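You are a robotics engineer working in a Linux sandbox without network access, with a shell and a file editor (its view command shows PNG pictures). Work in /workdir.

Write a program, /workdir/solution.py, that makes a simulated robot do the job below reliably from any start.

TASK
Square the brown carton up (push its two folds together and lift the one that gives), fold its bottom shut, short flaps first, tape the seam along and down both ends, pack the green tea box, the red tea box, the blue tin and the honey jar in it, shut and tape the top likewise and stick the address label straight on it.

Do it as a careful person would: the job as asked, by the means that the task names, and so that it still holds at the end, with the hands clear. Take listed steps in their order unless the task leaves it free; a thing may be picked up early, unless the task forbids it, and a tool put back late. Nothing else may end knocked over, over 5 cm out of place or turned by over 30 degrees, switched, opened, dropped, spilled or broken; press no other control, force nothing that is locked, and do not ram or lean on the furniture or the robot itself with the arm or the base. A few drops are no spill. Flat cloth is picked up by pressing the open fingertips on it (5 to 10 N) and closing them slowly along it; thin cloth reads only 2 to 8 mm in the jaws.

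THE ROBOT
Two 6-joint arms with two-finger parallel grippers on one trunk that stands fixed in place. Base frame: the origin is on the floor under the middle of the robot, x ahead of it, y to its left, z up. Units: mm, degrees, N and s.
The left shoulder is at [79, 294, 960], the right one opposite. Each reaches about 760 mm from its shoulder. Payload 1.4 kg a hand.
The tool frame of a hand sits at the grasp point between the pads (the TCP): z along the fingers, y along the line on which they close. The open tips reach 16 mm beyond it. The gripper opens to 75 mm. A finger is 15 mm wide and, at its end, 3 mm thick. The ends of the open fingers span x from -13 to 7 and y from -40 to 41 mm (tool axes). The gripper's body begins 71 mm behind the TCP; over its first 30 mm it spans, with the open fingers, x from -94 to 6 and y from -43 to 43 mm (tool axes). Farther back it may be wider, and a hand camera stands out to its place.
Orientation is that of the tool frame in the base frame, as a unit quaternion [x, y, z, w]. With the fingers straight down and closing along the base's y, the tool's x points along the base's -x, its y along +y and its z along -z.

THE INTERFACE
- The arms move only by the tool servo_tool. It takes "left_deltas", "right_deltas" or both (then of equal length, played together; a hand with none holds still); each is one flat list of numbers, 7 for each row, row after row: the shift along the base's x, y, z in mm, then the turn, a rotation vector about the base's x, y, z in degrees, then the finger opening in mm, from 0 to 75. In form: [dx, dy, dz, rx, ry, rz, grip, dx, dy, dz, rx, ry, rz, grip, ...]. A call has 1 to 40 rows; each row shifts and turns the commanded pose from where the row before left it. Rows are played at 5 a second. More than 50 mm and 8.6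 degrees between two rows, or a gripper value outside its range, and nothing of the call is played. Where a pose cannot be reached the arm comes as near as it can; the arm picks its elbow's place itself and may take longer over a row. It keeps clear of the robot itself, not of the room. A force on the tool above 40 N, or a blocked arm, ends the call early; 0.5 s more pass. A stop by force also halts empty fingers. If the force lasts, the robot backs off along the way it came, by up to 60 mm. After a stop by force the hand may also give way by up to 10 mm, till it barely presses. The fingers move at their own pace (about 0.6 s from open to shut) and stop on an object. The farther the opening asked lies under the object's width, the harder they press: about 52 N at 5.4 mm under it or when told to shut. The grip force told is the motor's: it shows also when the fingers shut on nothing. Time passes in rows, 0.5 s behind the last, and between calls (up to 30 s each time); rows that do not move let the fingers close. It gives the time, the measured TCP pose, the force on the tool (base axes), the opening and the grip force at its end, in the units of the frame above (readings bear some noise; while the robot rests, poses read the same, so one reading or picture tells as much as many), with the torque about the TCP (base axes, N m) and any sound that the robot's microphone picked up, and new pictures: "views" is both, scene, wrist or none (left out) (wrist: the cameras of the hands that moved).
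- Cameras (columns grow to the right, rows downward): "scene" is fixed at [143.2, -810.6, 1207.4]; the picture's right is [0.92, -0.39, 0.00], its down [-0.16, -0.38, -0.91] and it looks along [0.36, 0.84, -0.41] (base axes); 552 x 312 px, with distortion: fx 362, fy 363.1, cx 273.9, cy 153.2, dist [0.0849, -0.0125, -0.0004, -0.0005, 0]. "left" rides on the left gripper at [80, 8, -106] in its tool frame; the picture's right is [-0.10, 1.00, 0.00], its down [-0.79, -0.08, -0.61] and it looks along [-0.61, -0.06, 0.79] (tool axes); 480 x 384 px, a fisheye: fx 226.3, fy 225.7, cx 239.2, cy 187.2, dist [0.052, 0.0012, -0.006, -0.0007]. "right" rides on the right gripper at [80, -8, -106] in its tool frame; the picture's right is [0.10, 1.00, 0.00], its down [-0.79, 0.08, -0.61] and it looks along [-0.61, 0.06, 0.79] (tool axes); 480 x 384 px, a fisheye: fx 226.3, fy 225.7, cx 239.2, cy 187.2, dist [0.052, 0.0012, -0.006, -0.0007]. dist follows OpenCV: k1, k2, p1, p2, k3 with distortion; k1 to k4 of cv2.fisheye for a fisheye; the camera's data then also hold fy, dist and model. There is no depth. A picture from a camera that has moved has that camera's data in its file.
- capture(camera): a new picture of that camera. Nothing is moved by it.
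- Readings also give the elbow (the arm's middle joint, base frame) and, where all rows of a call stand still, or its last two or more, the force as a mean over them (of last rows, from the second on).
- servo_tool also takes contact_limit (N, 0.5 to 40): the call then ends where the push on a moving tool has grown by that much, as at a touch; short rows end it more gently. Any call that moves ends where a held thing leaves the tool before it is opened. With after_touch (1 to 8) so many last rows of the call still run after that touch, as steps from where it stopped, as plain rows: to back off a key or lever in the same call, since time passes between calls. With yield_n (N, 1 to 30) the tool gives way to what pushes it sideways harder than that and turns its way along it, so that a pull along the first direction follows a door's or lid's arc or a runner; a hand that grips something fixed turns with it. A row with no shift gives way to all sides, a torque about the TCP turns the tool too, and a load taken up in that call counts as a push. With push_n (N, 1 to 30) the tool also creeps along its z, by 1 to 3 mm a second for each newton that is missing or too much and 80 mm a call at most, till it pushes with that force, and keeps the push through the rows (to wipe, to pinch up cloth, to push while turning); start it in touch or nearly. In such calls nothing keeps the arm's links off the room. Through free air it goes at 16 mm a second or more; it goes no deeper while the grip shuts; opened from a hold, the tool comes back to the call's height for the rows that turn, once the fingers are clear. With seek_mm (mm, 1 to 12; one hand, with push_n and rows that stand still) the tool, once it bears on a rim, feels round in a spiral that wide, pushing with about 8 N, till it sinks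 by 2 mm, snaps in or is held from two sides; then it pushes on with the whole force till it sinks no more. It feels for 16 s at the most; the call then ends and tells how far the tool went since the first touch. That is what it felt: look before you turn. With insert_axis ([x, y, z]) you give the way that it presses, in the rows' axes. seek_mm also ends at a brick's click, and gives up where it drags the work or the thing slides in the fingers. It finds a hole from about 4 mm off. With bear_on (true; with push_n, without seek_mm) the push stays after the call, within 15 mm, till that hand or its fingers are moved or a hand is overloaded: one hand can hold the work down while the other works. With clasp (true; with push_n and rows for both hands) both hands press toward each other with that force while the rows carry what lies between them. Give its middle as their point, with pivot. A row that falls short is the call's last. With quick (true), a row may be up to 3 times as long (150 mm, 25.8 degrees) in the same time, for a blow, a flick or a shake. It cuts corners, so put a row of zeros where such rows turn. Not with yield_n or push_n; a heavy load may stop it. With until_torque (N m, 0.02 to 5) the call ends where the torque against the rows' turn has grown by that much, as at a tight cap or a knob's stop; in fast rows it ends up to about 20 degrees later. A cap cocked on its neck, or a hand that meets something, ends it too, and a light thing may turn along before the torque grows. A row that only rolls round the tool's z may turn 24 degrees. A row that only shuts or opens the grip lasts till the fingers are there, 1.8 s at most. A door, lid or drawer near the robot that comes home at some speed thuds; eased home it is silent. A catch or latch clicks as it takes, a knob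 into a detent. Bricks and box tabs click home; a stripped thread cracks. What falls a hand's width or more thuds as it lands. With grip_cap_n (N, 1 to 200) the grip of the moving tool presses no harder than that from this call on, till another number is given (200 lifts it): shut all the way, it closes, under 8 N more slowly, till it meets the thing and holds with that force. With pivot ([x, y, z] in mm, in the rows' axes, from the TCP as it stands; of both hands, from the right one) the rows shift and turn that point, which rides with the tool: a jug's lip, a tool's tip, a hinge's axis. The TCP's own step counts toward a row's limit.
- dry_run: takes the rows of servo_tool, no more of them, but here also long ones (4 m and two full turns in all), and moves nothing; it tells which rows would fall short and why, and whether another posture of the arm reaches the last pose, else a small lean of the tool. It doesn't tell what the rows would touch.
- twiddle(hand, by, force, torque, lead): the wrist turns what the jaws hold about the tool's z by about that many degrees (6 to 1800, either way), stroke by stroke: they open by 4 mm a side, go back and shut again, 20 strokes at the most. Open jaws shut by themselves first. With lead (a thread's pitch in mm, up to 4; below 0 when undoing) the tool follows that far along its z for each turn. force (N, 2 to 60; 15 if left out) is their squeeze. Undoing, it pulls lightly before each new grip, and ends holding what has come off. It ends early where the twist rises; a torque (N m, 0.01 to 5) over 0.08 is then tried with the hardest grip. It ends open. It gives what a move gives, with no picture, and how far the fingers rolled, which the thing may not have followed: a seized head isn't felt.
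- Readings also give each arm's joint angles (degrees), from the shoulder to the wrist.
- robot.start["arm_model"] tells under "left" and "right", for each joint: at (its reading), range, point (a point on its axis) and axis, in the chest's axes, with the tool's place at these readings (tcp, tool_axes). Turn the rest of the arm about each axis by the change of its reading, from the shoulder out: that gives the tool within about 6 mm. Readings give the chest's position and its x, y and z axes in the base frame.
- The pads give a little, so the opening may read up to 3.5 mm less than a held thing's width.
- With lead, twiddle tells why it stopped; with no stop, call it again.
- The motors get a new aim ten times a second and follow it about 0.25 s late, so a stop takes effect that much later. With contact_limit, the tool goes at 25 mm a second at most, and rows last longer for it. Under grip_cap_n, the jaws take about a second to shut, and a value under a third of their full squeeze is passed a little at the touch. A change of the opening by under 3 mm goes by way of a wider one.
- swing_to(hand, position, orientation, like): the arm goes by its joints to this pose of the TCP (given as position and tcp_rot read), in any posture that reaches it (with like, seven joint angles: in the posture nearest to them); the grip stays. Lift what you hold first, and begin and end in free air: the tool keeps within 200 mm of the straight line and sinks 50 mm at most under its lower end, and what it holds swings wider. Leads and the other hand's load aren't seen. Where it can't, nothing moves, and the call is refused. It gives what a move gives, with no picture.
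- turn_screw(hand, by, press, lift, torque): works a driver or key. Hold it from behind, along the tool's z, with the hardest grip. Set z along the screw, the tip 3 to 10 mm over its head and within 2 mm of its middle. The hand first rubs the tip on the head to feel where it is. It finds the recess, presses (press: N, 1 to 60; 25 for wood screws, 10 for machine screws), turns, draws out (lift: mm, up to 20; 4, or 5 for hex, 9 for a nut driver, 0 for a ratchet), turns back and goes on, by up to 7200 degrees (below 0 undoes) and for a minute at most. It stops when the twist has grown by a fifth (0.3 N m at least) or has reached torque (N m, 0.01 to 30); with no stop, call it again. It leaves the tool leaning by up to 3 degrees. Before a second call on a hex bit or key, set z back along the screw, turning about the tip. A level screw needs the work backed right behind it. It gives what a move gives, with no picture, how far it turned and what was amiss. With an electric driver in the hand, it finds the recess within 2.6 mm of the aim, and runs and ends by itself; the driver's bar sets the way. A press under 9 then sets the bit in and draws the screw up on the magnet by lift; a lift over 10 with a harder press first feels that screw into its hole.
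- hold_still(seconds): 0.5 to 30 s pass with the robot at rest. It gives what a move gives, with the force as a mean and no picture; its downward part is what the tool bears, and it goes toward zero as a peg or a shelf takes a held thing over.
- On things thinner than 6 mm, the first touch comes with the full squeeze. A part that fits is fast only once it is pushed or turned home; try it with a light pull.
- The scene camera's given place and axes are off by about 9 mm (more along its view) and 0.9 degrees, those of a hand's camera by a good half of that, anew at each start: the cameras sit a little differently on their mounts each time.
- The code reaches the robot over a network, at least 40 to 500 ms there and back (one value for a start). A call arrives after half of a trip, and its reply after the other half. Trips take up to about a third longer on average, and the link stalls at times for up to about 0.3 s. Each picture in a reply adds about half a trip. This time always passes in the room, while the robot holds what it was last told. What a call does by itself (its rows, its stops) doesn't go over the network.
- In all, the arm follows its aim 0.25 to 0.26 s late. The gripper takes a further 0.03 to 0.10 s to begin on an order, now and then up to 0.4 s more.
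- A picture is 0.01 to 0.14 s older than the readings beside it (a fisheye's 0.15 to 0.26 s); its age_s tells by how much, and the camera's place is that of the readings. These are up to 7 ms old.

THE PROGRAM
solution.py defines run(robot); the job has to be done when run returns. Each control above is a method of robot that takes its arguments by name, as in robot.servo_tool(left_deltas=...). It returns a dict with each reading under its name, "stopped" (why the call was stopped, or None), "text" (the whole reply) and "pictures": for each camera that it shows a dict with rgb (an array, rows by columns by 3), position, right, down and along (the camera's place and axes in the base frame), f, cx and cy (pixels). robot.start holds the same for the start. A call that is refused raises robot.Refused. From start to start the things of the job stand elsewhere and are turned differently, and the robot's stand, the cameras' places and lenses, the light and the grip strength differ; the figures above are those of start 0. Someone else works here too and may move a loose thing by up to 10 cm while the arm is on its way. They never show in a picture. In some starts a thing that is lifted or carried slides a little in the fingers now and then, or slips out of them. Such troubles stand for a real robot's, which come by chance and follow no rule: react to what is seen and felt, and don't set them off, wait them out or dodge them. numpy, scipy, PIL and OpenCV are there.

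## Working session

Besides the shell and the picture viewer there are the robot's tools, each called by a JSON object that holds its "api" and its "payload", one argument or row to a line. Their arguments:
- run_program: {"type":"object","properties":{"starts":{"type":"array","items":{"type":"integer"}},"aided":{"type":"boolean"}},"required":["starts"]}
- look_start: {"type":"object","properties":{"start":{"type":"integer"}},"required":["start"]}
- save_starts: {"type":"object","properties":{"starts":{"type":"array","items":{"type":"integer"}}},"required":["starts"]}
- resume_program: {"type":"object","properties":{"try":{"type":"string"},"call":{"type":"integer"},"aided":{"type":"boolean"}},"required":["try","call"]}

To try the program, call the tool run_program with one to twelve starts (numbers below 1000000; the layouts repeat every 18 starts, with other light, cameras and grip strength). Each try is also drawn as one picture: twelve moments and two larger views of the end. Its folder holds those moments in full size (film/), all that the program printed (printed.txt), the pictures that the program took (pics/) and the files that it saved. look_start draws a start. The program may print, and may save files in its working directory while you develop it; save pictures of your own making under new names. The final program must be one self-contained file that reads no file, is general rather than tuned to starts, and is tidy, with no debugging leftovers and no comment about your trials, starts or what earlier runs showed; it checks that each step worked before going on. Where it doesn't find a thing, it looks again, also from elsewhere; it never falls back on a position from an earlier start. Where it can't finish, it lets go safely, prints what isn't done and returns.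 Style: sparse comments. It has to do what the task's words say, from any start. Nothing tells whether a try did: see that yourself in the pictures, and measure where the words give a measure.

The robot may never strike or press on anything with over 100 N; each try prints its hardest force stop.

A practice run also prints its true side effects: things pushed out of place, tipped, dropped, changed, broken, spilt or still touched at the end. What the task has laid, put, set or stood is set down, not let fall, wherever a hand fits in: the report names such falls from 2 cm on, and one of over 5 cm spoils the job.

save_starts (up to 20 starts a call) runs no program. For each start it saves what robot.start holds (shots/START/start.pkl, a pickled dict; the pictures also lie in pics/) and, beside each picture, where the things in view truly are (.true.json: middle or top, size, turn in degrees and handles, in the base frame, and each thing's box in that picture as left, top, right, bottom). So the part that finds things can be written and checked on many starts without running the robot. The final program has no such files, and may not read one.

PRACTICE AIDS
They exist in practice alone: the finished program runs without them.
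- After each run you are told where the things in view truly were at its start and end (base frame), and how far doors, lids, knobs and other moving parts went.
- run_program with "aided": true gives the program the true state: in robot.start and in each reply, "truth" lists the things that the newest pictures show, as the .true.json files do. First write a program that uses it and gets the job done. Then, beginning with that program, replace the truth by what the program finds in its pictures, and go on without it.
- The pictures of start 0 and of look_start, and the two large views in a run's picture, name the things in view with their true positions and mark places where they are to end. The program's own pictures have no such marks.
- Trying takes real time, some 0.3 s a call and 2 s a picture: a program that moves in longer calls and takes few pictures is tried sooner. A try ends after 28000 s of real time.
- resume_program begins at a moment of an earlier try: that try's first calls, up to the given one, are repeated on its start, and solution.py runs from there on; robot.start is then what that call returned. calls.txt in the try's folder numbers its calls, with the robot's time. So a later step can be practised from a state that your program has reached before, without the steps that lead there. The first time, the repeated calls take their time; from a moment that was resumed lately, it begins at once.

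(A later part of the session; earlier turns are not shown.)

```bash
cd /workdir && wc -l src/*.py && cat sum && ./sum 066
```

```text
   119 src/body.py
   203 src/cam.py
   398 src/carton.py
   123 src/dev.py
   191 src/find.py
    51 src/job.py
   118 src/kin.py
   179 src/pack.py
   262 src/rig.py
   169 src/rig0.py
   150 src/shape.py
   206 src/tape.py
  2169 total
#!/bin/bash
# sum [run] : troubles of each start of a run
cd /workdir; r=${1:-$(ls runs | tail -1 | cut -c1-3)}; date +%T
for d in $(ls -dv runs/${r}_*); do echo "${d#runs/} $(grep == $d/out.txt | tail -1 | cut -d' ' -f1-4)"; grep -E "${2:-TROUBLE|EXC|MOVED|SLID|^#[0-9]+ \[}" $d/out.txt | grep -v "'heard: snap'" | sed 's/out of reach, approached as far as the arm can: row [0-9]*//' | cut -c1-${W:-210} | head -${H:-6}; done
10:23:16
066_start26 #730 t1760 == s14
#362 SLID green tea box [7 -6 8] [-3 -10 9]
#384 SLID green tea box [-8 11 9] [-16 5 6]
#409 SLID red tea box [0 -11 7] [7 -7 5]
#456 SLID blue tin [8 6 -0] [6 -3 -1]
#482 ['stopped in row 7 (right hand): the held thing left the tool; the commanded pose is now the measured one']
#484 TROUBLE a move was cut short <lambda>:1845 stow:1786 pick:1694 move:710 play:727
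066_start30 #596 t1435 == s11
#115 ['left hand  (row 5: the arm would meet the other arm; short by 5.0 mm and 1.0 degrees)']
#117 TROUBLE a move was cut short square:1282 erect:1266 <lambda>:1240 move:710 play:727
#119 ['left hand  (row 1: the arm would meet the other arm; short by 4.0 mm and 0.0 degrees)']
#150 MOVED blue tin [2 14 0]
#154 MOVED blue tin [2 16 0]
#398 SLID green tea box [-4 -6 10] [-5 -8 20]
066_start31 #710 t1720 == s14
#478 SLID honey jar [4 -6 12] [2 1 13]
066_start39 #170 t604 == s3
#117 MOVED green tea box [1 9 0]
#142 MOVED green tea box [2 13 0]
#180 TROUBLE a short flap does not fold shut:1416 fold_ends:1345
#221 TROUBLE a short flap does not fold shut:1416 fold_ends:1345
#278 TROUBLE a short flap does not fold shut:1416 fold_ends:1345
EXC Failed('a short flap does not fold') run:2014 attempt:1872 shut:1416 fold_ends:1345
066_start40 #733 t1817 == s11
#99 ["left hand  (row 1: the arm would meet the robot's body; short by 6.0 mm and 1.0 degrees)"]
#101 TROUBLE a move was cut short square:1282 erect:1253 pin:1232 settle:757 move:710 play:727
#365 TROUBLE the tape does not run along the seam and down both ends seal:1639
#498 SLID green tea box [2 -3 7] [-8 -13 1]
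#521 SLID red tea box [8 -3 11] [2 -10 10]
#539 SLID red tea box [-4 -11 9] [-12 15 11]
066_start45 #274 t756 == s4
#120 ['stopped in row 25 (right hand): the force on the tool passed its limit at 43 N (the readings are from after the stop); the commanded pose is now the measured one']
#122 TROUBLE a move was cut short square:1282 erect:1268 move:710 play:727
#362 TROUBLE the tape does not run along the seam and down both ends seal:1639
#461 TROUBLE the tape does not run along the seam and down both ends seal:1639
#560 TROUBLE the tape does not run along the seam and down both ends seal:1639
EXC Failed('the tape does not run along the seam and down both ends') run:2014 attempt:1872 seal:1639
066_start47 #38 t117 == s1
#61 ['stopped in row 20 (left hand): the arm was blocked (hand on something outside); the commanded pose is now the measured one']
#63 TROUBLE a move was cut short square:1282 erect:1253 pin:1227 move:710 play:727
#113 ['stopped in row 20 (left hand): the arm was blocked (hand on something outside); the commanded pose is now the measured one']
#115 TROUBLE a move was cut short square:1282 erect:1253 pin:1227 move:710 play:727
#131 ['stopped in row 20 (left hand): the arm was blocked (hand on something outside); the commanded pose is now the measured one']
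#133 TROUBLE a move was cut short square:1282 erect:1253 pin:1227 move:710 play:727
066_start51 #763 t1974 == s14
#248 MOVED tape gun [-10 -16 0]
#378 SLID green tea box [-15 -4 11] [-10 -1 11]
#403 SLID red tea box [-1 -1 8] [-5 2 8]
#447 SLID blue tin [-6 -2 6] [-5 3 6]
#617 MOVED green tea box [1 8 -3]
#617 MOVED red tea box [1 8 -1]
```

```bash
cd /workdir && cat src/rig.py
```

```text
class Failed(Exception):
    """A step did not work and may be tried again."""


class Unfinished(Exception):
    """A step cannot be made good."""


FRICTION = np.array([0.13, 0.35, 0.25, 0.2, 0.2, 0.25])
ATTITUDES = np.array([turn(Z, az) @ turn(Y, 180.0 - lean) @ turn(Z, roll)
                      for lean in range(0, 91, 10)
                      for az in np.linspace(0, 360, max(1, int(34 * sd(lean))), endpoint=False)
                      for roll in range(0, 360, 20)])
POINTING = pose(R=ATTITUDES) @ pose(-TIP)


def other(hand):
    return HANDS[hand == 'left']


def short(value, wanted):
    return np.maximum(0.0, 1.0 - value / wanted)


def strain(margin):
    return 3.0 * short(margin, 9.0) ** 2 + 0.2 * short(margin, 30.0) + 3.0 * np.clip(-margin, 0.0, 3.0)


def squeeze(room):
    return 3.0 * short(room, 1.0) ** 2 + 0.2 * short(room, 2.0)


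class Stance:
    """How a hand is held in a work frame. Called, it gives the joint angles that put a force on the frame's origin."""

    def __init__(self, rig, hand, grip, cost, G, spin=np.zeros(3)):
        self.rig, self.hand, self.grip, self.cost, self.G, self.spin = rig, hand, grip, cost, G, spin
        self.arm, self.point = rig.arm[hand], inv(G)[:3, 3]

    def __call__(self, frame, force=(0, 0, 0), share=0.0, back=0.0):
        G = pose(R=from_rotvec((np.clip(share, 0, 1) - 0.5) * self.spin)) @ self.G @ pose(-back * Z)
        return self.rig.reach(self.hand, frame @ G, force, self.point)

    def shapes(self, marks):
        return [(self.arm.balls(self.arm.solve(T @ pose(R=from_rotvec(t * self.spin)) @ self.G)[0], self.grip), self.arm.radii)
                for t, (T, _, _) in zip(np.linspace(-0.5, 0.5, len(marks)), marks)]

    def lag(self, frame):
        """How far the hand stays behind the frame, with what the gears give unread."""
        q, aim = self.rig.q[self.hand], self.rig.aim[self.hand]
        return frame[:3, 3] - at(self.arm.tool(q + 0.1 * (q - aim)), self.point)

    def lack(self, frame, *ways):
        """The further force each way which would make up for the lag in these ways."""
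        give = np.radians(self.arm.give(self.rig.q[self.hand], ways, self.point))
        return np.linalg.solve(1100.0 * give * STIFFNESS @ give.T + np.eye(len(ways)), ways @ self.lag(frame)).squeeze()

    def approach(self, far, near=None):
        self.rig.travel(self.hand, far, self.grip)
        self.rig.settle(**{self.hand: far if near is None else near})


class Rig:
    """Moves both arms along joint paths."""

    def __init__(self, robot):
        self.robot = robot
        self.arm = {h: Arm(h) for h in HANDS}
        self.take(robot.start)
        self.sent = dict(self.q)
        self.aim = dict(self.q)
        self.bias = {h: np.zeros(6) for h in HANDS}
        self.drag = {h: np.zeros(6) for h in HANDS}
        self.grip = {h: 75.0 for h in HANDS}
        self.dice = np.random.default_rng(0)

    def take(self, reply):
        self.now = reply
        self.q = {h: np.delete(reply[h + '_joint angles'], 2) for h in HANDS}

    def boxes(self, *without):
        return [STAND, MAST, TOP]

    def tool(self, h):
        return self.arm[h].tool(self.q[h])

    def shape(self, h, q=None):
        return self.arm[h].balls(self.q[h] if q is None else q, self.grip[h]), self.arm[h].radii

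    def reach(self, h, T, force=(0, 0, 0), point=(0, 0, 0)):
        arm = self.arm[h]
        q, margin = arm.solve(T)
        if margin < -1.5:
            raise Failed(f'the {h} arm cannot reach {T[:3, 3].round()}')
        give = arm.give(q, force, point)
        return q + give / max(1.0, arm.stretch(q, give + arm.give(q, arm.weight * Z, arm.centre))) - arm.sag(q)

    def move(self, step=20.0, grip=None, rest=0, **options):
        """Takes each named hand through its joint angles or poses; with both, they pass their points together."""
        paths = {h: options.pop(h) for h in HANDS if h in options}
        paths = {h: [self.aim[h]] + [p if np.ndim(p) == 1 else self.reach(h, p)
                                     for p in (path if isinstance(path, list) else [path])] for h, path in paths.items()}
        for h in paths:
            self.grip[h] = float(self.grip[h] if grip is None else grip.get(h, self.grip[h]) if isinstance(grip, dict) else grip)
        rows = []
        for k in range(1, max(map(len, paths.values()))):
            legs = {h: (p[min(k - 1, len(p) - 1)], p[min(k, len(p) - 1)]) for h, p in paths.items()}
            count = 1
            for h, (a, b) in legs.items():
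                T = chain(h, np.linspace(a, b, 9))[0]
                way = np.linalg.norm(np.diff(T[:, :3, 3], axis=0), axis=1).max() / step
                spin = np.linalg.norm(rotvec(T[1:, :3, :3] @ np.swapaxes(T[:-1, :3, :3], 1, 2)), axis=1).max() / 6.5
                count = max(count, int(np.ceil(8 * max(way, spin))), int(np.ceil(np.abs(b - a).max() / 8)))
            rows += [{h: a + (b - a) * (i + 1) / count for h, (a, b) in legs.items()} for i in range(count)]
        rows += rows[-1:] * rest
        views = options.pop('views', 'none')
        for k in range(0, len(rows), 40):
            self.play(rows[k:k + 40], dict(options, views=views if k + 40 >= len(rows) else 'none'))

    def play(self, rows, options):
        for h in rows[0]:
            arm, deltas = self.arm[h], []
            for row in rows:
                self.drag[h] = np.clip(self.drag[h] + 3.0 * (row[h] - self.aim[h]), -FRICTION, FRICTION)
                q = row[h] + self.bias[h] + self.drag[h] + arm.give(row[h], arm.weight * Z, arm.centre)
                q = np.clip(q, LOW, HIGH)
                A, B = chain(h, self.sent[h])[0], chain(h, q)[0]
                deltas += [*(B[:3, 3] - A[:3, 3]), *rotvec(B[:3, :3] @ A[:3, :3].T), self.grip[h]]
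                self.aim[h], self.sent[h] = row[h], q
            options[h + '_deltas'] = [float(d) for d in deltas]
        self.take(self.robot.servo_tool(**options))
        if self.now['stopped'] or 'out of reach' in self.now['text']:
            for h in HANDS:
                self.relax(h)
            raise Failed('a move was cut short')

    def relax(self, h):
        """Aims the arm at where it is."""
        self.aim[h] = self.sent[h] = self.q[h]
        T = chain(h, self.q[h])[0]
        with suppress(self.robot.Refused):
            self.take(self.robot.swing_to(hand=h, position=T[:3, 3].tolist(), orientation=Rot.from_matrix(T[:3, :3]).as_quat().tolist()))

    def wait(self, seconds):
        self.take(self.robot.hold_still(seconds=seconds))

    def jaws(self, h, grip, **options):
        self.move(grip=grip, rest=2, **{h: self.aim[h]}, **options)
        return self.now[h + '_opening']

    def pinches(self, h):
        return 1.0 < self.now[h + '_opening'] < 16.0

    def holds(self, h):
        return self.now[h + '_opening'] > 16.0

    def withdraw(self, *hands, back=30.0):
        """Takes the force off the hands and draws them back along their fingers."""
        self.move(12.0, **{h: [self.q[h], self.tool(h) @ pose(-back * Z)] for h in hands})

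    def settle(self, rounds=2, **goals):
        """Trims the aim in free air until the hands are where they should be."""
        goals = {h: g if np.ndim(g) == 1 else self.reach(h, g) for h, g in goals.items()}
        if any(np.abs(q - self.aim[h]).max() > 1e-6 for h, q in goals.items()):
            self.move(step=12.0, **goals)
        for _ in range(rounds):
            off = {h: q for h, q in goals.items()
                   if np.linalg.norm((self.arm[h].tool(q) - self.tool(h))[:3, 3]) > 1.2}
            for h, q in off.items():
                self.bias[h] = np.clip(self.bias[h] + q - self.q[h], -2.5, 2.5)
                self.aim[h] = self.q[h]
            if off:
                self.move(**off)

    def route(self, h, goal, grip):
        arm, start, rest, boxes = self.arm[h], self.aim[h], self.shape(other(h)), self.boxes()
        room = lambda q: arm.clearance(q, grip, boxes, other=rest, wanted=16.0)
        ends = room(np.array([start, goal]))
        weights = np.array([1.0, 1.0, 0.8, 0.5, 0.4, 0.2])

        def fault(nodes, spacing):
            along = np.concatenate([[0], np.cumsum(np.linalg.norm(np.diff(nodes, axis=0) * weights, axis=1) + 1e-6)])
            s = np.linspace(0, along[-1], int(along[-1] / spacing) + 3)
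            q = np.column_stack([np.interp(s, along, column) for column in nodes.T])
            wanted = np.minimum(1.5, np.minimum(ends[0] + 0.08 * s, ends[1] + 0.08 * (along[-1] - s)) - 0.15)
            return max(0.0, ((wanted - room(q)) / np.maximum(wanted, 0.5)).max()), along[-1]

        best = np.linspace(start, goal, 4)
        bad, length = fault(best, 1.2)
        for k in range(900 * (bad > 0)):
            nodes = best.copy() if k % 4 else np.linspace(start, goal, 4)
            noise = self.dice.normal(size=(2, 6)) * self.dice.integers(0, 2, (2, 1)) + self.dice.normal(size=6) * (k % 3 == 0)
            nodes[1:3] = np.clip(nodes[1:3] + noise * self.dice.choice([2.0, 5.0, 12.0]) / np.sqrt(weights), LOW + 3, HIGH - 3)
            rough = fault(nodes, 8.0)
            if 200 * rough[0] + rough[1] < 200 * bad + length:
                fine = fault(nodes, 1.2)
                if 200 * fine[0] + fine[1] < 200 * bad + length:
                    best, (bad, length) = nodes, fine
            if bad == 0 and k > 60:
                break
        if bad > 0.8:
            raise Failed(f'the {h} arm finds no free way')
        return list(best[1:])

    def travel(self, h, goal, grip=None, **options):
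        goal = goal if np.ndim(goal) == 1 else self.reach(h, goal)
        grip = self.grip[h] if grip is None else grip
        if grip < self.grip[h] - 8.0:
            self.move(grip=grip, **{h: self.aim[h]})
        self.move(**{h: self.route(h, goal, grip)}, **{'step': 32.0, **options}, grip=grip)

    def stance(self, h, marks, grip, choices=POINTING, liking=lambda R: 0.0, rivals=None, swing=False, without=('carton',)):
        """The best of the choices (tool poses in a work frame) for passing marks of (frame, force, touched boxes).

        With swing, the tool may be turned about the frame's origin, and go on turning on the way.
        """
        arm, boxes = self.arm[h], self.boxes(*without)

        def costs(G, spin, keep):
            cost = liking(G[:, :3, :3]) + (np.linalg.norm(spin, axis=1) / 120.0) ** 2
            solved, margins, point = [], [], inv(G)[:, :3, 3]
            for t, (T, force, _) in zip(np.linspace(-0.5, 0.5, len(marks)), marks):
                q, margin = arm.solve(T @ pose(R=from_rotvec(t * spin)) @ G)
                aimed = q + arm.give(q, force, point) if np.any(force) and len(G) < 1000 else q
                margins.append(np.minimum(margin, np.minimum(aimed - LOW, HIGH - aimed).min(-1) + 2))
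                solved.append((q, aimed))
            cost += strain(np.min(margins, 0)) + 20.0 * np.any(np.abs(np.diff([q for q, _ in solved], axis=0)) > 130, axis=(0, 2))
            cost += 20.0 * np.maximum(0.0, np.max([arm.stretch(q, aimed - q) for q, aimed in solved], 0) - 0.9) ** 2
            order = np.argsort(cost)[:keep]
            room = np.full(len(order), 9.0)
            for k in np.roll(np.arange(len(marks)), 1):
                (q, aimed), rival = solved[k], rivals and rivals[min(k, len(rivals) - 1)]
                room = np.minimum(room, arm.clearance(q[order], grip, boxes, marks[k][2], rival))
                room = np.minimum(room, arm.leeway(aimed[order], grip))
                if aimed is not q and rival:
                    room = np.minimum(room, arm.clearance(aimed[order], grip, [], other=rival) + 1.0)
                total = cost[order] + squeeze(room)
                alive = np.argsort(total)[:max(40, len(order) // 3)]
                order, room, total = order[alive], room[alive], total[alive]
            return total[:8], G[order[:8]], spin[order[:8]]

        cost, G, spin = costs(choices, np.zeros((len(choices), 3)), 1200)
        for spread in (8.0, 6.0, 5.0, 4.0, 2.0) * swing:
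            noise = self.dice.normal(size=(2, 15 * len(G), 3)) * spread
            noise[:, :len(G)] = 0
            cost, G, spin = costs(pose(R=from_rotvec(noise[0])) @ np.tile(G, (15, 1, 1)), np.tile(spin, (15, 1)) + 2 * noise[1], 120)
        return Stance(self, h, grip, cost[0], G[0], spin[0])

    def vantage(self, h, target, distance=280.0, towards=Z):
        """Joint angles from which the hand's camera has the target in the clear part of its picture."""
        arm = self.arm[h]
        sights = pose(target, ATTITUDES[ATTITUDES[:, 2, 2] < -0.4])
        spans = np.array([0.7, 0.85, 1.0, 1.2])
        eyes = np.concatenate([sights @ pose(-distance * span * Z) for span in spans])
        q, margin = arm.solve(eyes @ spun(X, -21.0) @ inv(LENS[h]))
        cost = (4.0 * (1.0 + eyes[:, :3, 2] @ unit(towards)) + np.repeat(np.abs(spans - 1.0), len(sights))
                + 5.0 * short(margin, 6.0) + np.abs(q - self.aim[h]).max(1) / 250.0)
        order = np.argsort(cost)[:1500]
        room = arm.clearance(q[order], self.grip[h], self.boxes(), other=self.shape(other(h)), wanted=18.0)
        return q[order[np.argmin(cost[order] + 12.0 * short(room, 2.0))]]
```

```bash
cd /workdir && cat src/carton.py
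```

```text
def tips(attitudes, point=TIP):
    return pose(R=np.array(attitudes)) @ pose(-np.asarray(point, float))


def best(plans):
    """What goes with the least cost."""
    return min(plans, key=lambda plan: plan[0])[1]


def lifted(T, height):
    return pose(height * Z) @ T


END = {'left': LEFT, 'right': RIGHT}
PINS = tips([turn(Y, -lean) @ turn(X, tilt) @ axes(-Z, -X) for tilt in (27, 31) for lean in range(10, 51, 8)])
HOOKS = tips([axes([-sd(28), lean, -cd(28)], -Y) for lean in (0, -0.15, 0.15, -0.3, 0.3)], TIP - 39 * Y)
FORKS = {h: tips([turn(X, roll) @ axes(s * X, Y) @ turn(Y, lean) for roll in range(0, 360, 15) for lean in range(-50, 41, 5)])
         for h, s in SIDE.items()}
PINCHES = {s: pose(R=np.array([turn(Y, s * lean) @ axes(-Z, c * X) for lean in range(0, 115, 5) for c in (1, -1)])) for s in (1, -1)}
BITES = np.array([pose(x * X, turn(Y, lean) @ axes(-Z, c * X)) @ pose(-6 * Z)
                  for x in range(-80, 81, 20) for lean in range(-100, 101, 5) for c in (1, -1)])
STRIP = np.array([-20.0, -125.0, 4.0])
PINNING = np.array([0.0, 2.0, -7.5])
SKEWS = (2.1, 12, 25, 40, 55, 72, 90)
FOOT = grid((-75, 75), (-42, 42), [0])
BENCH = np.array([412.0, -170.0, -54.0])


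def ground(carton):
    """Frame on the table under the middle of the lying carton's front wall."""
    return pose([*at(carton.T, carton.wall(FRONT)[:3, 3])[:2], TABLE], turn(Z, carton.state[3]))


def on_fold(skew):
    """Where the hooked fingertip is as the right fold rises, and its force, in the ground frame."""
    risen = min(1.0, skew / 30.0)
    out, up = np.array([cd(skew), 0, sd(skew)]), np.array([-sd(skew), 0, cd(skew)])
    return pose([110, -102, 5 * risen - 2] + (150 - 10 * risen) * out - 4 * risen * up), 2.5 * risen * up - 5 * (1 - risen) * X


def on_flap(carton, k, angle, off=0.0, aside=0.0):
    """A frame with the carton's axes on the outside of a short flap, and the way into the flap."""
    H = carton.T @ carton.hinge(k, angle)
    return pose(at(H, [0, 4.5 + off, 59]) + aside * carton.T[:3, 1], carton.T[:3, :3]), -H[:3, 1]


class Folder(Finder):
    """Squares, moves and folds the carton."""

    bound = ()

    def inspect(self, *guesses, flaps=3.0):
        spread = [12.0, 12.0, 2.0, 5.0, 4.0] + [flaps] * 4 + [2.0] * 4
        self.review([*(guesses or [self.carton]), *self.bound], HANDS, spread, 0.55, 380.0)
        self.bound = ()
        return self.carton

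    def spot(self, wish, shapes, foot, probes=(), sway=(120.0, 120.0, 25.0)):
        """An x, y and heading near those wished that leaves the shapes clear, the foot on the table and the
        probes of (hand, tool poses to choose from, opening, force) within reach; all are given for x, y and heading 0."""
        P = np.vstack([at(T, prism.rim[::2]) for shape in shapes for T, prism in shape.parts()])
        boxes, best = self.boxes(shapes[0].name, 'table'), wish
        for scale in (1.2, 0.3, 0.08):
            tried = best + grid(*[np.linspace(-scale, scale, n) for n in (9, 9, 7)]) * sway
            M = pose(tried * [1, 1, 0], turn(Z, tried[:, 2]))
            put = lambda points: points @ np.swapaxes(M[:, :3, :3], 1, 2) + M[:, None, :3, 3]
            cost = (((tried - wish) / sway) ** 2).sum(1) + squeeze((put(foot)[..., 0].min(1) - self.edge - 8.0) / 12.0)
            cost += sum(squeeze(gaps(put(P), [b]).min(1) / 15.0) for b in boxes)
            for h, T, grip, force in probes:
                arm = self.arm[h]
                q, margin = arm.solve(M[:, None] @ T)
                aimed = q + arm.give(q, M[:, None, :3, :3] @ force, TIP)
                room = np.minimum(arm.clearance(q, grip, boxes), arm.leeway(aimed, grip))
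                cost += (strain(margin) + squeeze(room)).min(1)
            best = tried[cost.argmin()]
        return best

    def clasp(self, stages, frame, force, choices, grips, liking):
        """Plans pressing the carton between both hands through the stages; gives the cost and the deed."""
        stances = {}
        for h in HANDS:
            marks = [(frame(h, c, 0.0), SIDE[h] * force * c.T[:3, 0], c.boxes() + [TOP]) for c in stages]
            for k in (0, -1):
                marks[k] = frame(h, stages[k], 18.0), 0 * Z, marks[k][2]
            stances[h] = self.stance(h, marks, grips[h], choices[h], lambda R: liking(h, R), swing=not grips[h],
                                     without=('carton', 'table'))

        def aims(h, k, off=0.0, push=0.0):
            return stances[h](frame(h, stages[k], off), SIDE[h] * push * stages[k].T[:3, 0], k / last)

        def deed():
            for h in HANDS:
                stances[h].approach(aims(h, 0, 20.0), aims(h, 0, 9.0))
            self.move(6.0, **{h: [aims(h, 0), aims(h, 0, push=force)] for h in HANDS})
            self.bound = [stages[-1]]
            self.move(10.0, **{h: [aims(h, k, push=force) for k in range(1, len(stages))] for h in HANDS})
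            self.move(6.0, **{h: [aims(h, last, off) for off in (0.0, 9.0, 22.0)] for h in HANDS})
            self.things['carton'], self.bound = stages[-1], [stages[0]]
            self.inspect()

        last = len(stages) - 1
        return sum(s.cost for s in stances.values()) + self.brushing(stages), deed

    def stages(self, place, lift):
        stages = [self.carton.placed(*p) for p in np.linspace(self.carton.place, place, 5)[[0, *range(5), 4]]]
        for stage in stages[1:-1]:
            stage.state[2] += lift
        return stages

    def slides(self, place):
        """Ways of sliding the flat carton by its two folds."""
        for v in (-100, -50, 0, 50):
            def frame(h, carton, off, v=v):
                return ground(carton) @ pose([75 - SIDE[h] * (189 + min(off, 9.0)), v, 2 * max(off, 9.0) - 19])
            yield self.clasp(self.stages(place, 8.0), frame, 3.0, dict.fromkeys(HANDS, POINTING), dict.fromkeys(HANDS, 0),
                             lambda h, R: 3 * (1 + R[:, 2, 2]) + 0.5 * np.abs(R[:, 0, 0]) + abs(v) / 500)

    def rolls(self, place):
        """Ways of rolling the carton by its end walls; one hand's spread fingers turn it."""
        for driver in HANDS:
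            def frame(h, carton, off, driver=driver):
                T = carton.T @ pose([-SIDE[h] * (116.5 + off), 0, 12 if carton.closed else -12])
                return T if h == driver else pose(T[:3, 3], turn(Z, carton.state[3]))
            yield self.clasp(self.stages(place, 18.0), frame, 4.5, {h: FORKS[h] if h == driver else POINTING for h in HANDS},
                             {h: 70 * (h == driver) for h in HANDS}, lambda h, R: 1 - SIDE[h] * R[:, 0, 2])

    def lead(self, stages, **flaps):
        """Plans leading the carton through the stages by a flap in each named hand; gives the cost and the deed."""
        def frame(h, carton, off=0.0):
            return carton.T @ carton.hinge(flaps[h]) @ pose(65 * Z, turn(X, min(0.0, 75.0 - carton.roll))) @ pose(off * Z)

        stances, rivals, ends = {}, [self.shape('right', PARK)], (stages[0], stages[-1])
        for h, k in flaps.items():
            marks = [(frame(h, c, 32.0 * (c in ends)), 0 * Z, c.boxes()) for c in stages]
            choices = BITES[np.abs(BITES[:, 0, 3]) < (WIDTH, LENGTH)[k % 2] / 2 - 20]
            stances[h] = self.stance(h, marks, 32, choices, lambda R: 0.4 * (1 + R[:, 2, 2]), rivals=rivals)
            rivals = stances[h].shapes(marks)

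        def deed():
            self.park(*set(HANDS) - set(flaps))
            for h, stance in stances.items():
                stance.approach(stance(frame(h, stages[0], 36.0)))
            self.move(8.0, **{h: stance(frame(h, stages[0])) for h, stance in stances.items()})
            self.move(4.0, 0.0, 3, **{h: stance(blend(*[frame(h, c) for c in stages[:2]], 0.4)) for h, stance in stances.items()})
            self.bound = [stages[-1]]
            for legs in (stages[1:2], stages[2:]):
                if not all(map(self.pinches, flaps)):
                    raise Failed('a flap is not in the hand')
                self.move(9.0, **{h: [stance(frame(h, c)) for c in legs] for h, stance in stances.items()})
            self.show('lead %.1f' % self.now['left_opening'], [])
            self.move(grip=26.0, rest=2, **{h: self.aim[h] for h in flaps})
            self.move(10.0, **{h: stance(frame(h, stages[-1], 40.0)) for h, stance in stances.items()})
            self.things['carton'], self.bound = stages[-1], [stages[0]]
            self.reinspect()

        return sum(s.cost for s in stances.values()) + self.brushing(stages), deed

    def brushing(self, stages):
        """The cost of the carton's coming near other things on its way."""
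        P = np.vstack([at(T, prism.rim) for stage in stages[2:-2] for T, prism in stage.parts()])
        return squeeze(gaps(P, self.boxes('carton', 'table')).min() / 10.0)

    def make_room(self):
        """Slides the flat carton to where it can be opened."""
        flat = self.carton.placed(0, 0, 0, 90.0)
        F = ground(flat)
        probes = [('left', F @ pose(STRIP) @ PINS[:6], 0, PINNING), ('right', F @ pose(14 * X) @ on_fold(0)[0] @ HOOKS[:3], 75, 0 * Z)]
        goal = self.spot(self.carton.place[:3], [flat, flat.sheared(60), flat.sheared(130)], at(F, [STRIP]), probes)
        for _ in range(3):
            if np.abs((goal - self.carton.place[:3]) * [1.3, 0.8, 2.5]).max() > 10.0:
                best(self.slides([*goal, 90.0]))()

    def pin(self, stance, strip):
        """Sets the left fingertip on the strip by which the lower layer's flap outreaches the upper one's."""
        self.show('att %s' % (100 * stance.G[:3, 2]).round(), [])
        def aims(y, z, force=0.0):
            return stance(strip @ pose([0, y, z], turn(X, 0.7 * min(y, 0.0))), force * strip[:3, :3] @ PINNING)

        felt = lambda: -stance.lag(strip) @ strip[:3, 1:3]
        top = 0.0 if self.carton.state[SKEW] > 25.0 else BOARD + (STRIP[0] + LENGTH / 2) * sd(self.carton.state[SKEW])
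        stance.approach(aims(-10, top + 25), aims(-10, top + 12))
        self.move(6.0, left=[aims(10, top + 12), aims(10, top), aims(10, top, 1)])
        edge, level, height = 0.0, felt()[1] - min(top, 6.8), 2.0
        self.move(8.0, left=[self.q['left'], aims(10, top + 12)])
        for _ in range(4):
            self.move(8.0, left=[self.q['left'], aims(edge - 10, level + height + 8)])
            self.settle(left=aims(edge - 9, level + height))
            self.move(3.0, left=[aims(edge + 2, level + height), aims(edge + 5, level - 3)])
            self.move(6.0, left=aims(edge, level, 1))
            y, z = felt() - [0, level]
            self.show('pin %.1f %.1f %.1f' % (level, y, z), [])
            if -1.7 < z < 3.2:
                break
            edge, height = (y + 2, height + 1.5) if z < 0.0 else (y - 2, height - 2.0)
        return lambda: self.move(8.0, left=[aims(0, level), aims(-9, level + 6), aims(-10, level + 25)])

    def erect(self):
        """Holds the lower layer at its left, pushes the right fold toward it, lifts that and leans the walls over."""
        carton = self.carton
        F, first = ground(carton), carton.state[SKEW] * (carton.state[SKEW] > 8.0)
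        R, strip = F[:3, :3], F @ pose(STRIP)
        marks = [(F @ pose(8 * X) @ on_fold(a)[0], -2 * R[:, 0], []) for a in (0, 30, 60, 90, 125)]
        hook = self.stance('right', marks, 75, HOOKS, lambda R: np.abs(R[:, 1, 2]), without=('carton', 'table'))
        pin = self.stance('left', [(strip @ pose(-12 * Y, turn(X, -8)), 0 * Z, [TOP]), (strip, R @ PINNING, [TOP])], 0, PINS,
                          lambda R: R[:, 0, 2] ** 2 - R[:, 1, 2], hook.shapes(marks)[-1:], without=('carton', 'table'))
        arc = lambda a, force=None: hook(F @ on_fold(a)[0], R @ (on_fold(a)[1] if force is None else force))
        self.park('right')
        unpin = self.pin(pin, strip)
        outside = F @ pose(11 * X) @ on_fold(first)[0]
        hook.approach(hook(outside, back=35.0), hook(outside, back=8.0))
        self.move(5.0, right=[hook(outside), arc(first)])
        reached = first
        for skew in [a for a in (0, 15, 30, 50, 70, 95, 118) if a >= first]:
            self.move(8.0, right=[arc(a) for a in np.linspace(reached, skew, 6)[1:]])
            reached, self.things['carton'] = skew, carton.sheared(max(skew, 2.1))
            self.show('arc %d %s %s' % (skew, hook.lag(F @ on_fold(skew)[0]) @ R, pin.lag(strip) @ R), [])
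            if np.linalg.norm(hook.lag(F @ on_fold(skew)[0])) > (40.0 if skew else 16.0):
                break
        else:
            self.move(5.0, right=arc(reached, [-1.5, 0, -4]))
            unpin()
            self.park('left')
            self.move(4.0, right=[arc(a, [-1, 0, -4]) for a in range(120, 151, 5)])
            self.wait(16.0)
            self.show('held', ['right'], K=F)
            self.move(6.0, right=[arc(a, np.array([-1, 0, -4]) * max(0, a - 110) / 30) for a in range(140, 79, -10)])
        if reached < 118:
            unpin()
        self.withdraw('right')
        self.things['carton'] = carton.sheared(90.0)
        self.inspect(*[carton.sheared(a) for a in sorted(SKEWS, key=lambda a: abs(a - 0.75 * reached))])

    def square(self):
        for _ in range(5):
            if self.carton.state[SKEW] < 8.0:
                self.make_room()
            self.erect()
            if self.carton.state[SKEW] > 78.0:
                return
        raise Failed('the carton does not stay square')

    def bench(self, carton, low=False):
        """Where the carton is to stand: in line with the left arm, but turned from the stand for low work near it."""
        wish = goal = BENCH
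        for _ in range(2):
            goal = self.spot(wish, [carton.placed(0, 0, 0, carton.roll)], FOOT, sway=(60.0, 90.0, 8.0))
            wish = [*BENCH[:2], heading(goal[:2] - [60, 300]) - low * np.clip(0.3 * (BENCH[0] + 5.0 - goal[0]), 0.0, 16.0)]
        return goal

    def roll(self):
        """Rolls the carton a quarter turn away about its length, as far toward its bench as is easy."""
        before, roll = self.carton.place[:3], self.carton.roll - 90.0
        shapes = [self.carton.placed(0, 0, 0, a) for a in (roll, roll + 45.0)]
        bench, plans = self.bench(shapes[0], self.carton.closed) + [0.0, 0.0, 0.3 * roll], []
        for share in (1.0, 0.5, 0.0):
            goal = [*self.spot(before + share * (bench - before), shapes[:1 + bool(roll)], FOOT), roll]
            ways = [self.lead(self.stages(goal, lift), left=BACK) for lift in (18.0, 40.0) if not roll]
            if self.carton.state[5:].max() > 80.0 and all(cost > 1.5 for cost, _ in ways + plans if not roll):
                ways += self.rolls(goal)
            plans += [(cost + 1.5 * (1 - share), deed) for cost, deed in ways]
        best(plans)()
        if self.carton.roll != roll:
            raise Failed('the carton did not roll over')

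    def align(self, low):
        """Brings the standing carton to its bench, with both hands if it has also gone out of square."""
        for _ in range(3):
            goal = self.bench(self.carton, low)
            stages = self.stages([*goal, 0.0], 8.0)
            if abs(self.carton.state[SKEW] - 90.5) > 4.0 and not self.carton.closed:
                for stage, skew in zip(stages[3:], (92.0, 100.0, 92.0, 91.0)):
                    stage.state[SKEW] = skew
                best(self.lead(stages, left=BACK, right=k) for k in (RIGHT, FRONT))()
            elif np.abs((goal - self.carton.place[:3]) * [1, 1, 3]).max() > 16.0:
                self.lead(stages, left=BACK)[1]()

    def fold_ends(self):
        """Folds both short flaps in at once; they spring back half way."""
        carton, stances, rivals = self.carton, {}, None
        angle = lambda h, t: carton.state[5 + END[h]] * (1 - t) + 95.0 * t
        for h in HANDS[::-1]:
            marks = [(T, 3.7 * way, carton.folded({END[g]: angle(g, t) for g in HANDS}).boxes())
                     for t in np.linspace(0, 1, 5) for T, way in [on_flap(carton, END[h], angle(h, t))]]
            stances[h] = self.stance(h, marks, 0, liking=lambda R: 1 + SIDE[h] * R[:, 0, 0], rivals=rivals, swing=True)
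            rivals = stances[h].shapes(marks)

        def aims(h, t, force=0.0, off=0.0):
            T, way = on_flap(carton, END[h], angle(h, t), off)
            return stances[h](T, force * way, t)

        for h in HANDS:
            stances[h].approach(aims(h, 0, off=20.0), aims(h, 0, off=8.0))
        force = dict.fromkeys(HANDS, 2.2)
        for t in [*np.linspace(0.08, 1, 8), 1]:
            self.move(8.0, **{h: aims(h, t, force[h]) for h in HANDS})
            for h in HANDS:
                T, way = on_flap(carton, END[h], angle(h, t))
                force[h] = np.clip(force[h] + stances[h].lack(T, way), 0, 7)
                if np.linalg.norm(stances[h].lag(T)) > 30.0:
                    raise Failed('a short flap does not fold')
        self.show('ends %s' % np.array(list(force.values())))
        self.move(10.0, **{h: [aims(h, t, force[h] * max(0, 2.5 * t - 1.5)) for t in np.linspace(1, 0.5, 6)]
                           + [aims(h, 0.5, off=20.0)] for h in HANDS})
        self.things['carton'] = carton.folded({LEFT: 52.0, RIGHT: 45.0})

    def brace(self):
        """Sets the left fingertip against the left wall; gives its aim for a force on the carton to be met."""
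        T = self.carton.T @ pose([-116.5, 0, 10])
        stance = self.stance('left', [(T, 3 * T[:3, 0], self.carton.boxes())], 0, liking=lambda R: 2 - 2 * R[:, 0, 2])
        stance.approach(stance(T @ pose(-20 * X)), stance(T @ pose(-8 * X)))
        return lambda force: stance(T, 0.8 * max(0.0, -force @ T[:3, 0]) * T[:3, 0])

    def tuck(self, k, last, aside=0.0, swept=(), brace=None):
        """Presses a short flap far in with the right hand and stays there; gives the deed of letting go."""
        carton, first = self.carton, min(self.carton.state[5 + k] - 7.0, 75.0)

        def press(angle, force, off=0.0):
            T, way = on_flap(carton, k, angle, off, aside)
            return T, force * (2.0 * way - Z) / (2.0 - way[2])

        def go(*steps):
            self.move(8.0, right=[aims(*step) for step in steps], **({'left': [brace(press(*step)[1]) for step in steps]} if brace else {}))

        def let_go():
            go(*[(a, force * max(0, a + 40 - last) / 50, 3.0) for a in np.linspace(last, 85, 6)], (75, 0, 25.0))

        marks = [(*press(a, 3.5), [*carton.folded({k: a}).boxes(), *swept]) for a in np.linspace(first, last, 5)]
        marks[0] = (*press(first, 0.0, 15.0), marks[0][2])
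        stance = self.stance('right', marks, 0, liking=lambda R: 1 + R[:, 2, 2], rivals=[self.shape('left')], swing=True)
        aims = lambda angle, *how: stance(*press(angle, *how), (angle - first) / (last - first))
        stance.approach(aims(first, 0, 15.0), aims(first, 0, 8.0))
        force = 2.5
        go((first, 0), (first + 15, 1.5))
        for angle in [*np.arange(90, last, 12), last, last]:
            go((angle, force))
            force = np.clip(force + stance.lack(*on_flap(carton, k, angle, 0.0, aside)), 0, 7)
        self.show('deep %.1f' % force, ['right'])
        self.things['carton'] = carton.folded({k: 88.0})
        return let_go

    def twist(self, k):
        """Pinches a long flap at its left end and creases it, so that it stays half shut."""
        carton, end = self.carton, 1 if k == FRONT else -1
        frame = lambda angle: carton.T @ carton.hinge(k, angle) @ pose([102 * end, 0, 65])
        rest, plans = [b for i, b in enumerate(carton.boxes()) if i != k], []
        for last in (78, 70, 63):
            angles = np.linspace(carton.state[5 + k], last, 13)
            marks = [(frame(a), -5 * Z, rest) for a in angles[::3]]
            plans.append((self.stance('left', marks, 3, PINCHES[end], rivals=[self.shape('right')]), angles, last))
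        stance, angles, last = min(plans, key=lambda plan: plan[0].cost - plan[2] / 20)
        stance.grip = 36.0
        stance.approach(stance(frame(angles[0]), back=45.0))
        self.move(10.0, left=stance(frame(angles[0])))
        held = self.jaws('left', 0.0) > 1.0
        if held:
            self.move(8.0, left=[stance(frame(a), -5 * Z) for a in angles])
            self.wait(8.0)
            self.show('twist %.1f %s' % (self.now['left_opening'], stance.lag(frame(last))), [])
            held = np.linalg.norm(stance.lag(frame(last))) < 25.0
            self.move(8.0, left=[stance(frame(last * (0.6 + 0.08 * force)), -force * Z) for force in (4.5, 3, 1.5, 0)])
            self.things['carton'] = carton.folded({k: 0.58 * last})
        self.jaws('left', 24.0)
        self.withdraw('left', back=45.0)
        if not held:
            raise Failed('a long flap does not fold')

    def shut(self):
        flap = lambda k: self.carton.state[5 + k]
        self.align(self.carton.closed)
        if min(flap(LEFT), flap(RIGHT)) < 30.0:
            self.fold_ends()
        for _ in range(3):
            if flap(LEFT) < 84.0:
                let_go = self.tuck(LEFT, 150.0, brace=self.brace())
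                self.wait(9.0)
                let_go()
                self.withdraw('left')
                self.inspect(flaps=8.0)
        self.show('tucked %s' % self.carton.state[4:9], [])
        if flap(FRONT) < 28.0:
            self.park('left')
            let_go = self.tuck(RIGHT, 104.0, 22.0, [self.carton.folded({FRONT: a}).boxes()[FRONT] for a in (25, 50, 78)])
            self.twist(FRONT)
            let_go()
        self.park('right')
        self.twist(BACK)
        self.inspect(flaps=8.0)
        if min(flap(FRONT), flap(BACK)) < 28.0 or min(flap(LEFT), flap(RIGHT)) < 72.0:
            raise Failed('the flaps do not stay folded')

    def reinspect(self):
        """Looks at the carton when its walls or flaps may have sprung back."""
        carton = self.carton
        guesses = [carton] + [carton.sheared(a) for a in (SKEWS if carton.roll else (68, 80, 91)) if carton.state[5:].max() < 45.0]
        changes = [{FRONT: 48, BACK: 48}] + [{LEFT: a, RIGHT: a} for a in (20, 45)] + [{k: a} for k in range(4) for a in (0, 25, 45, 70)]
        return self.inspect(*guesses, *map(carton.folded, changes * (not carton.roll)), flaps=8.0)
```

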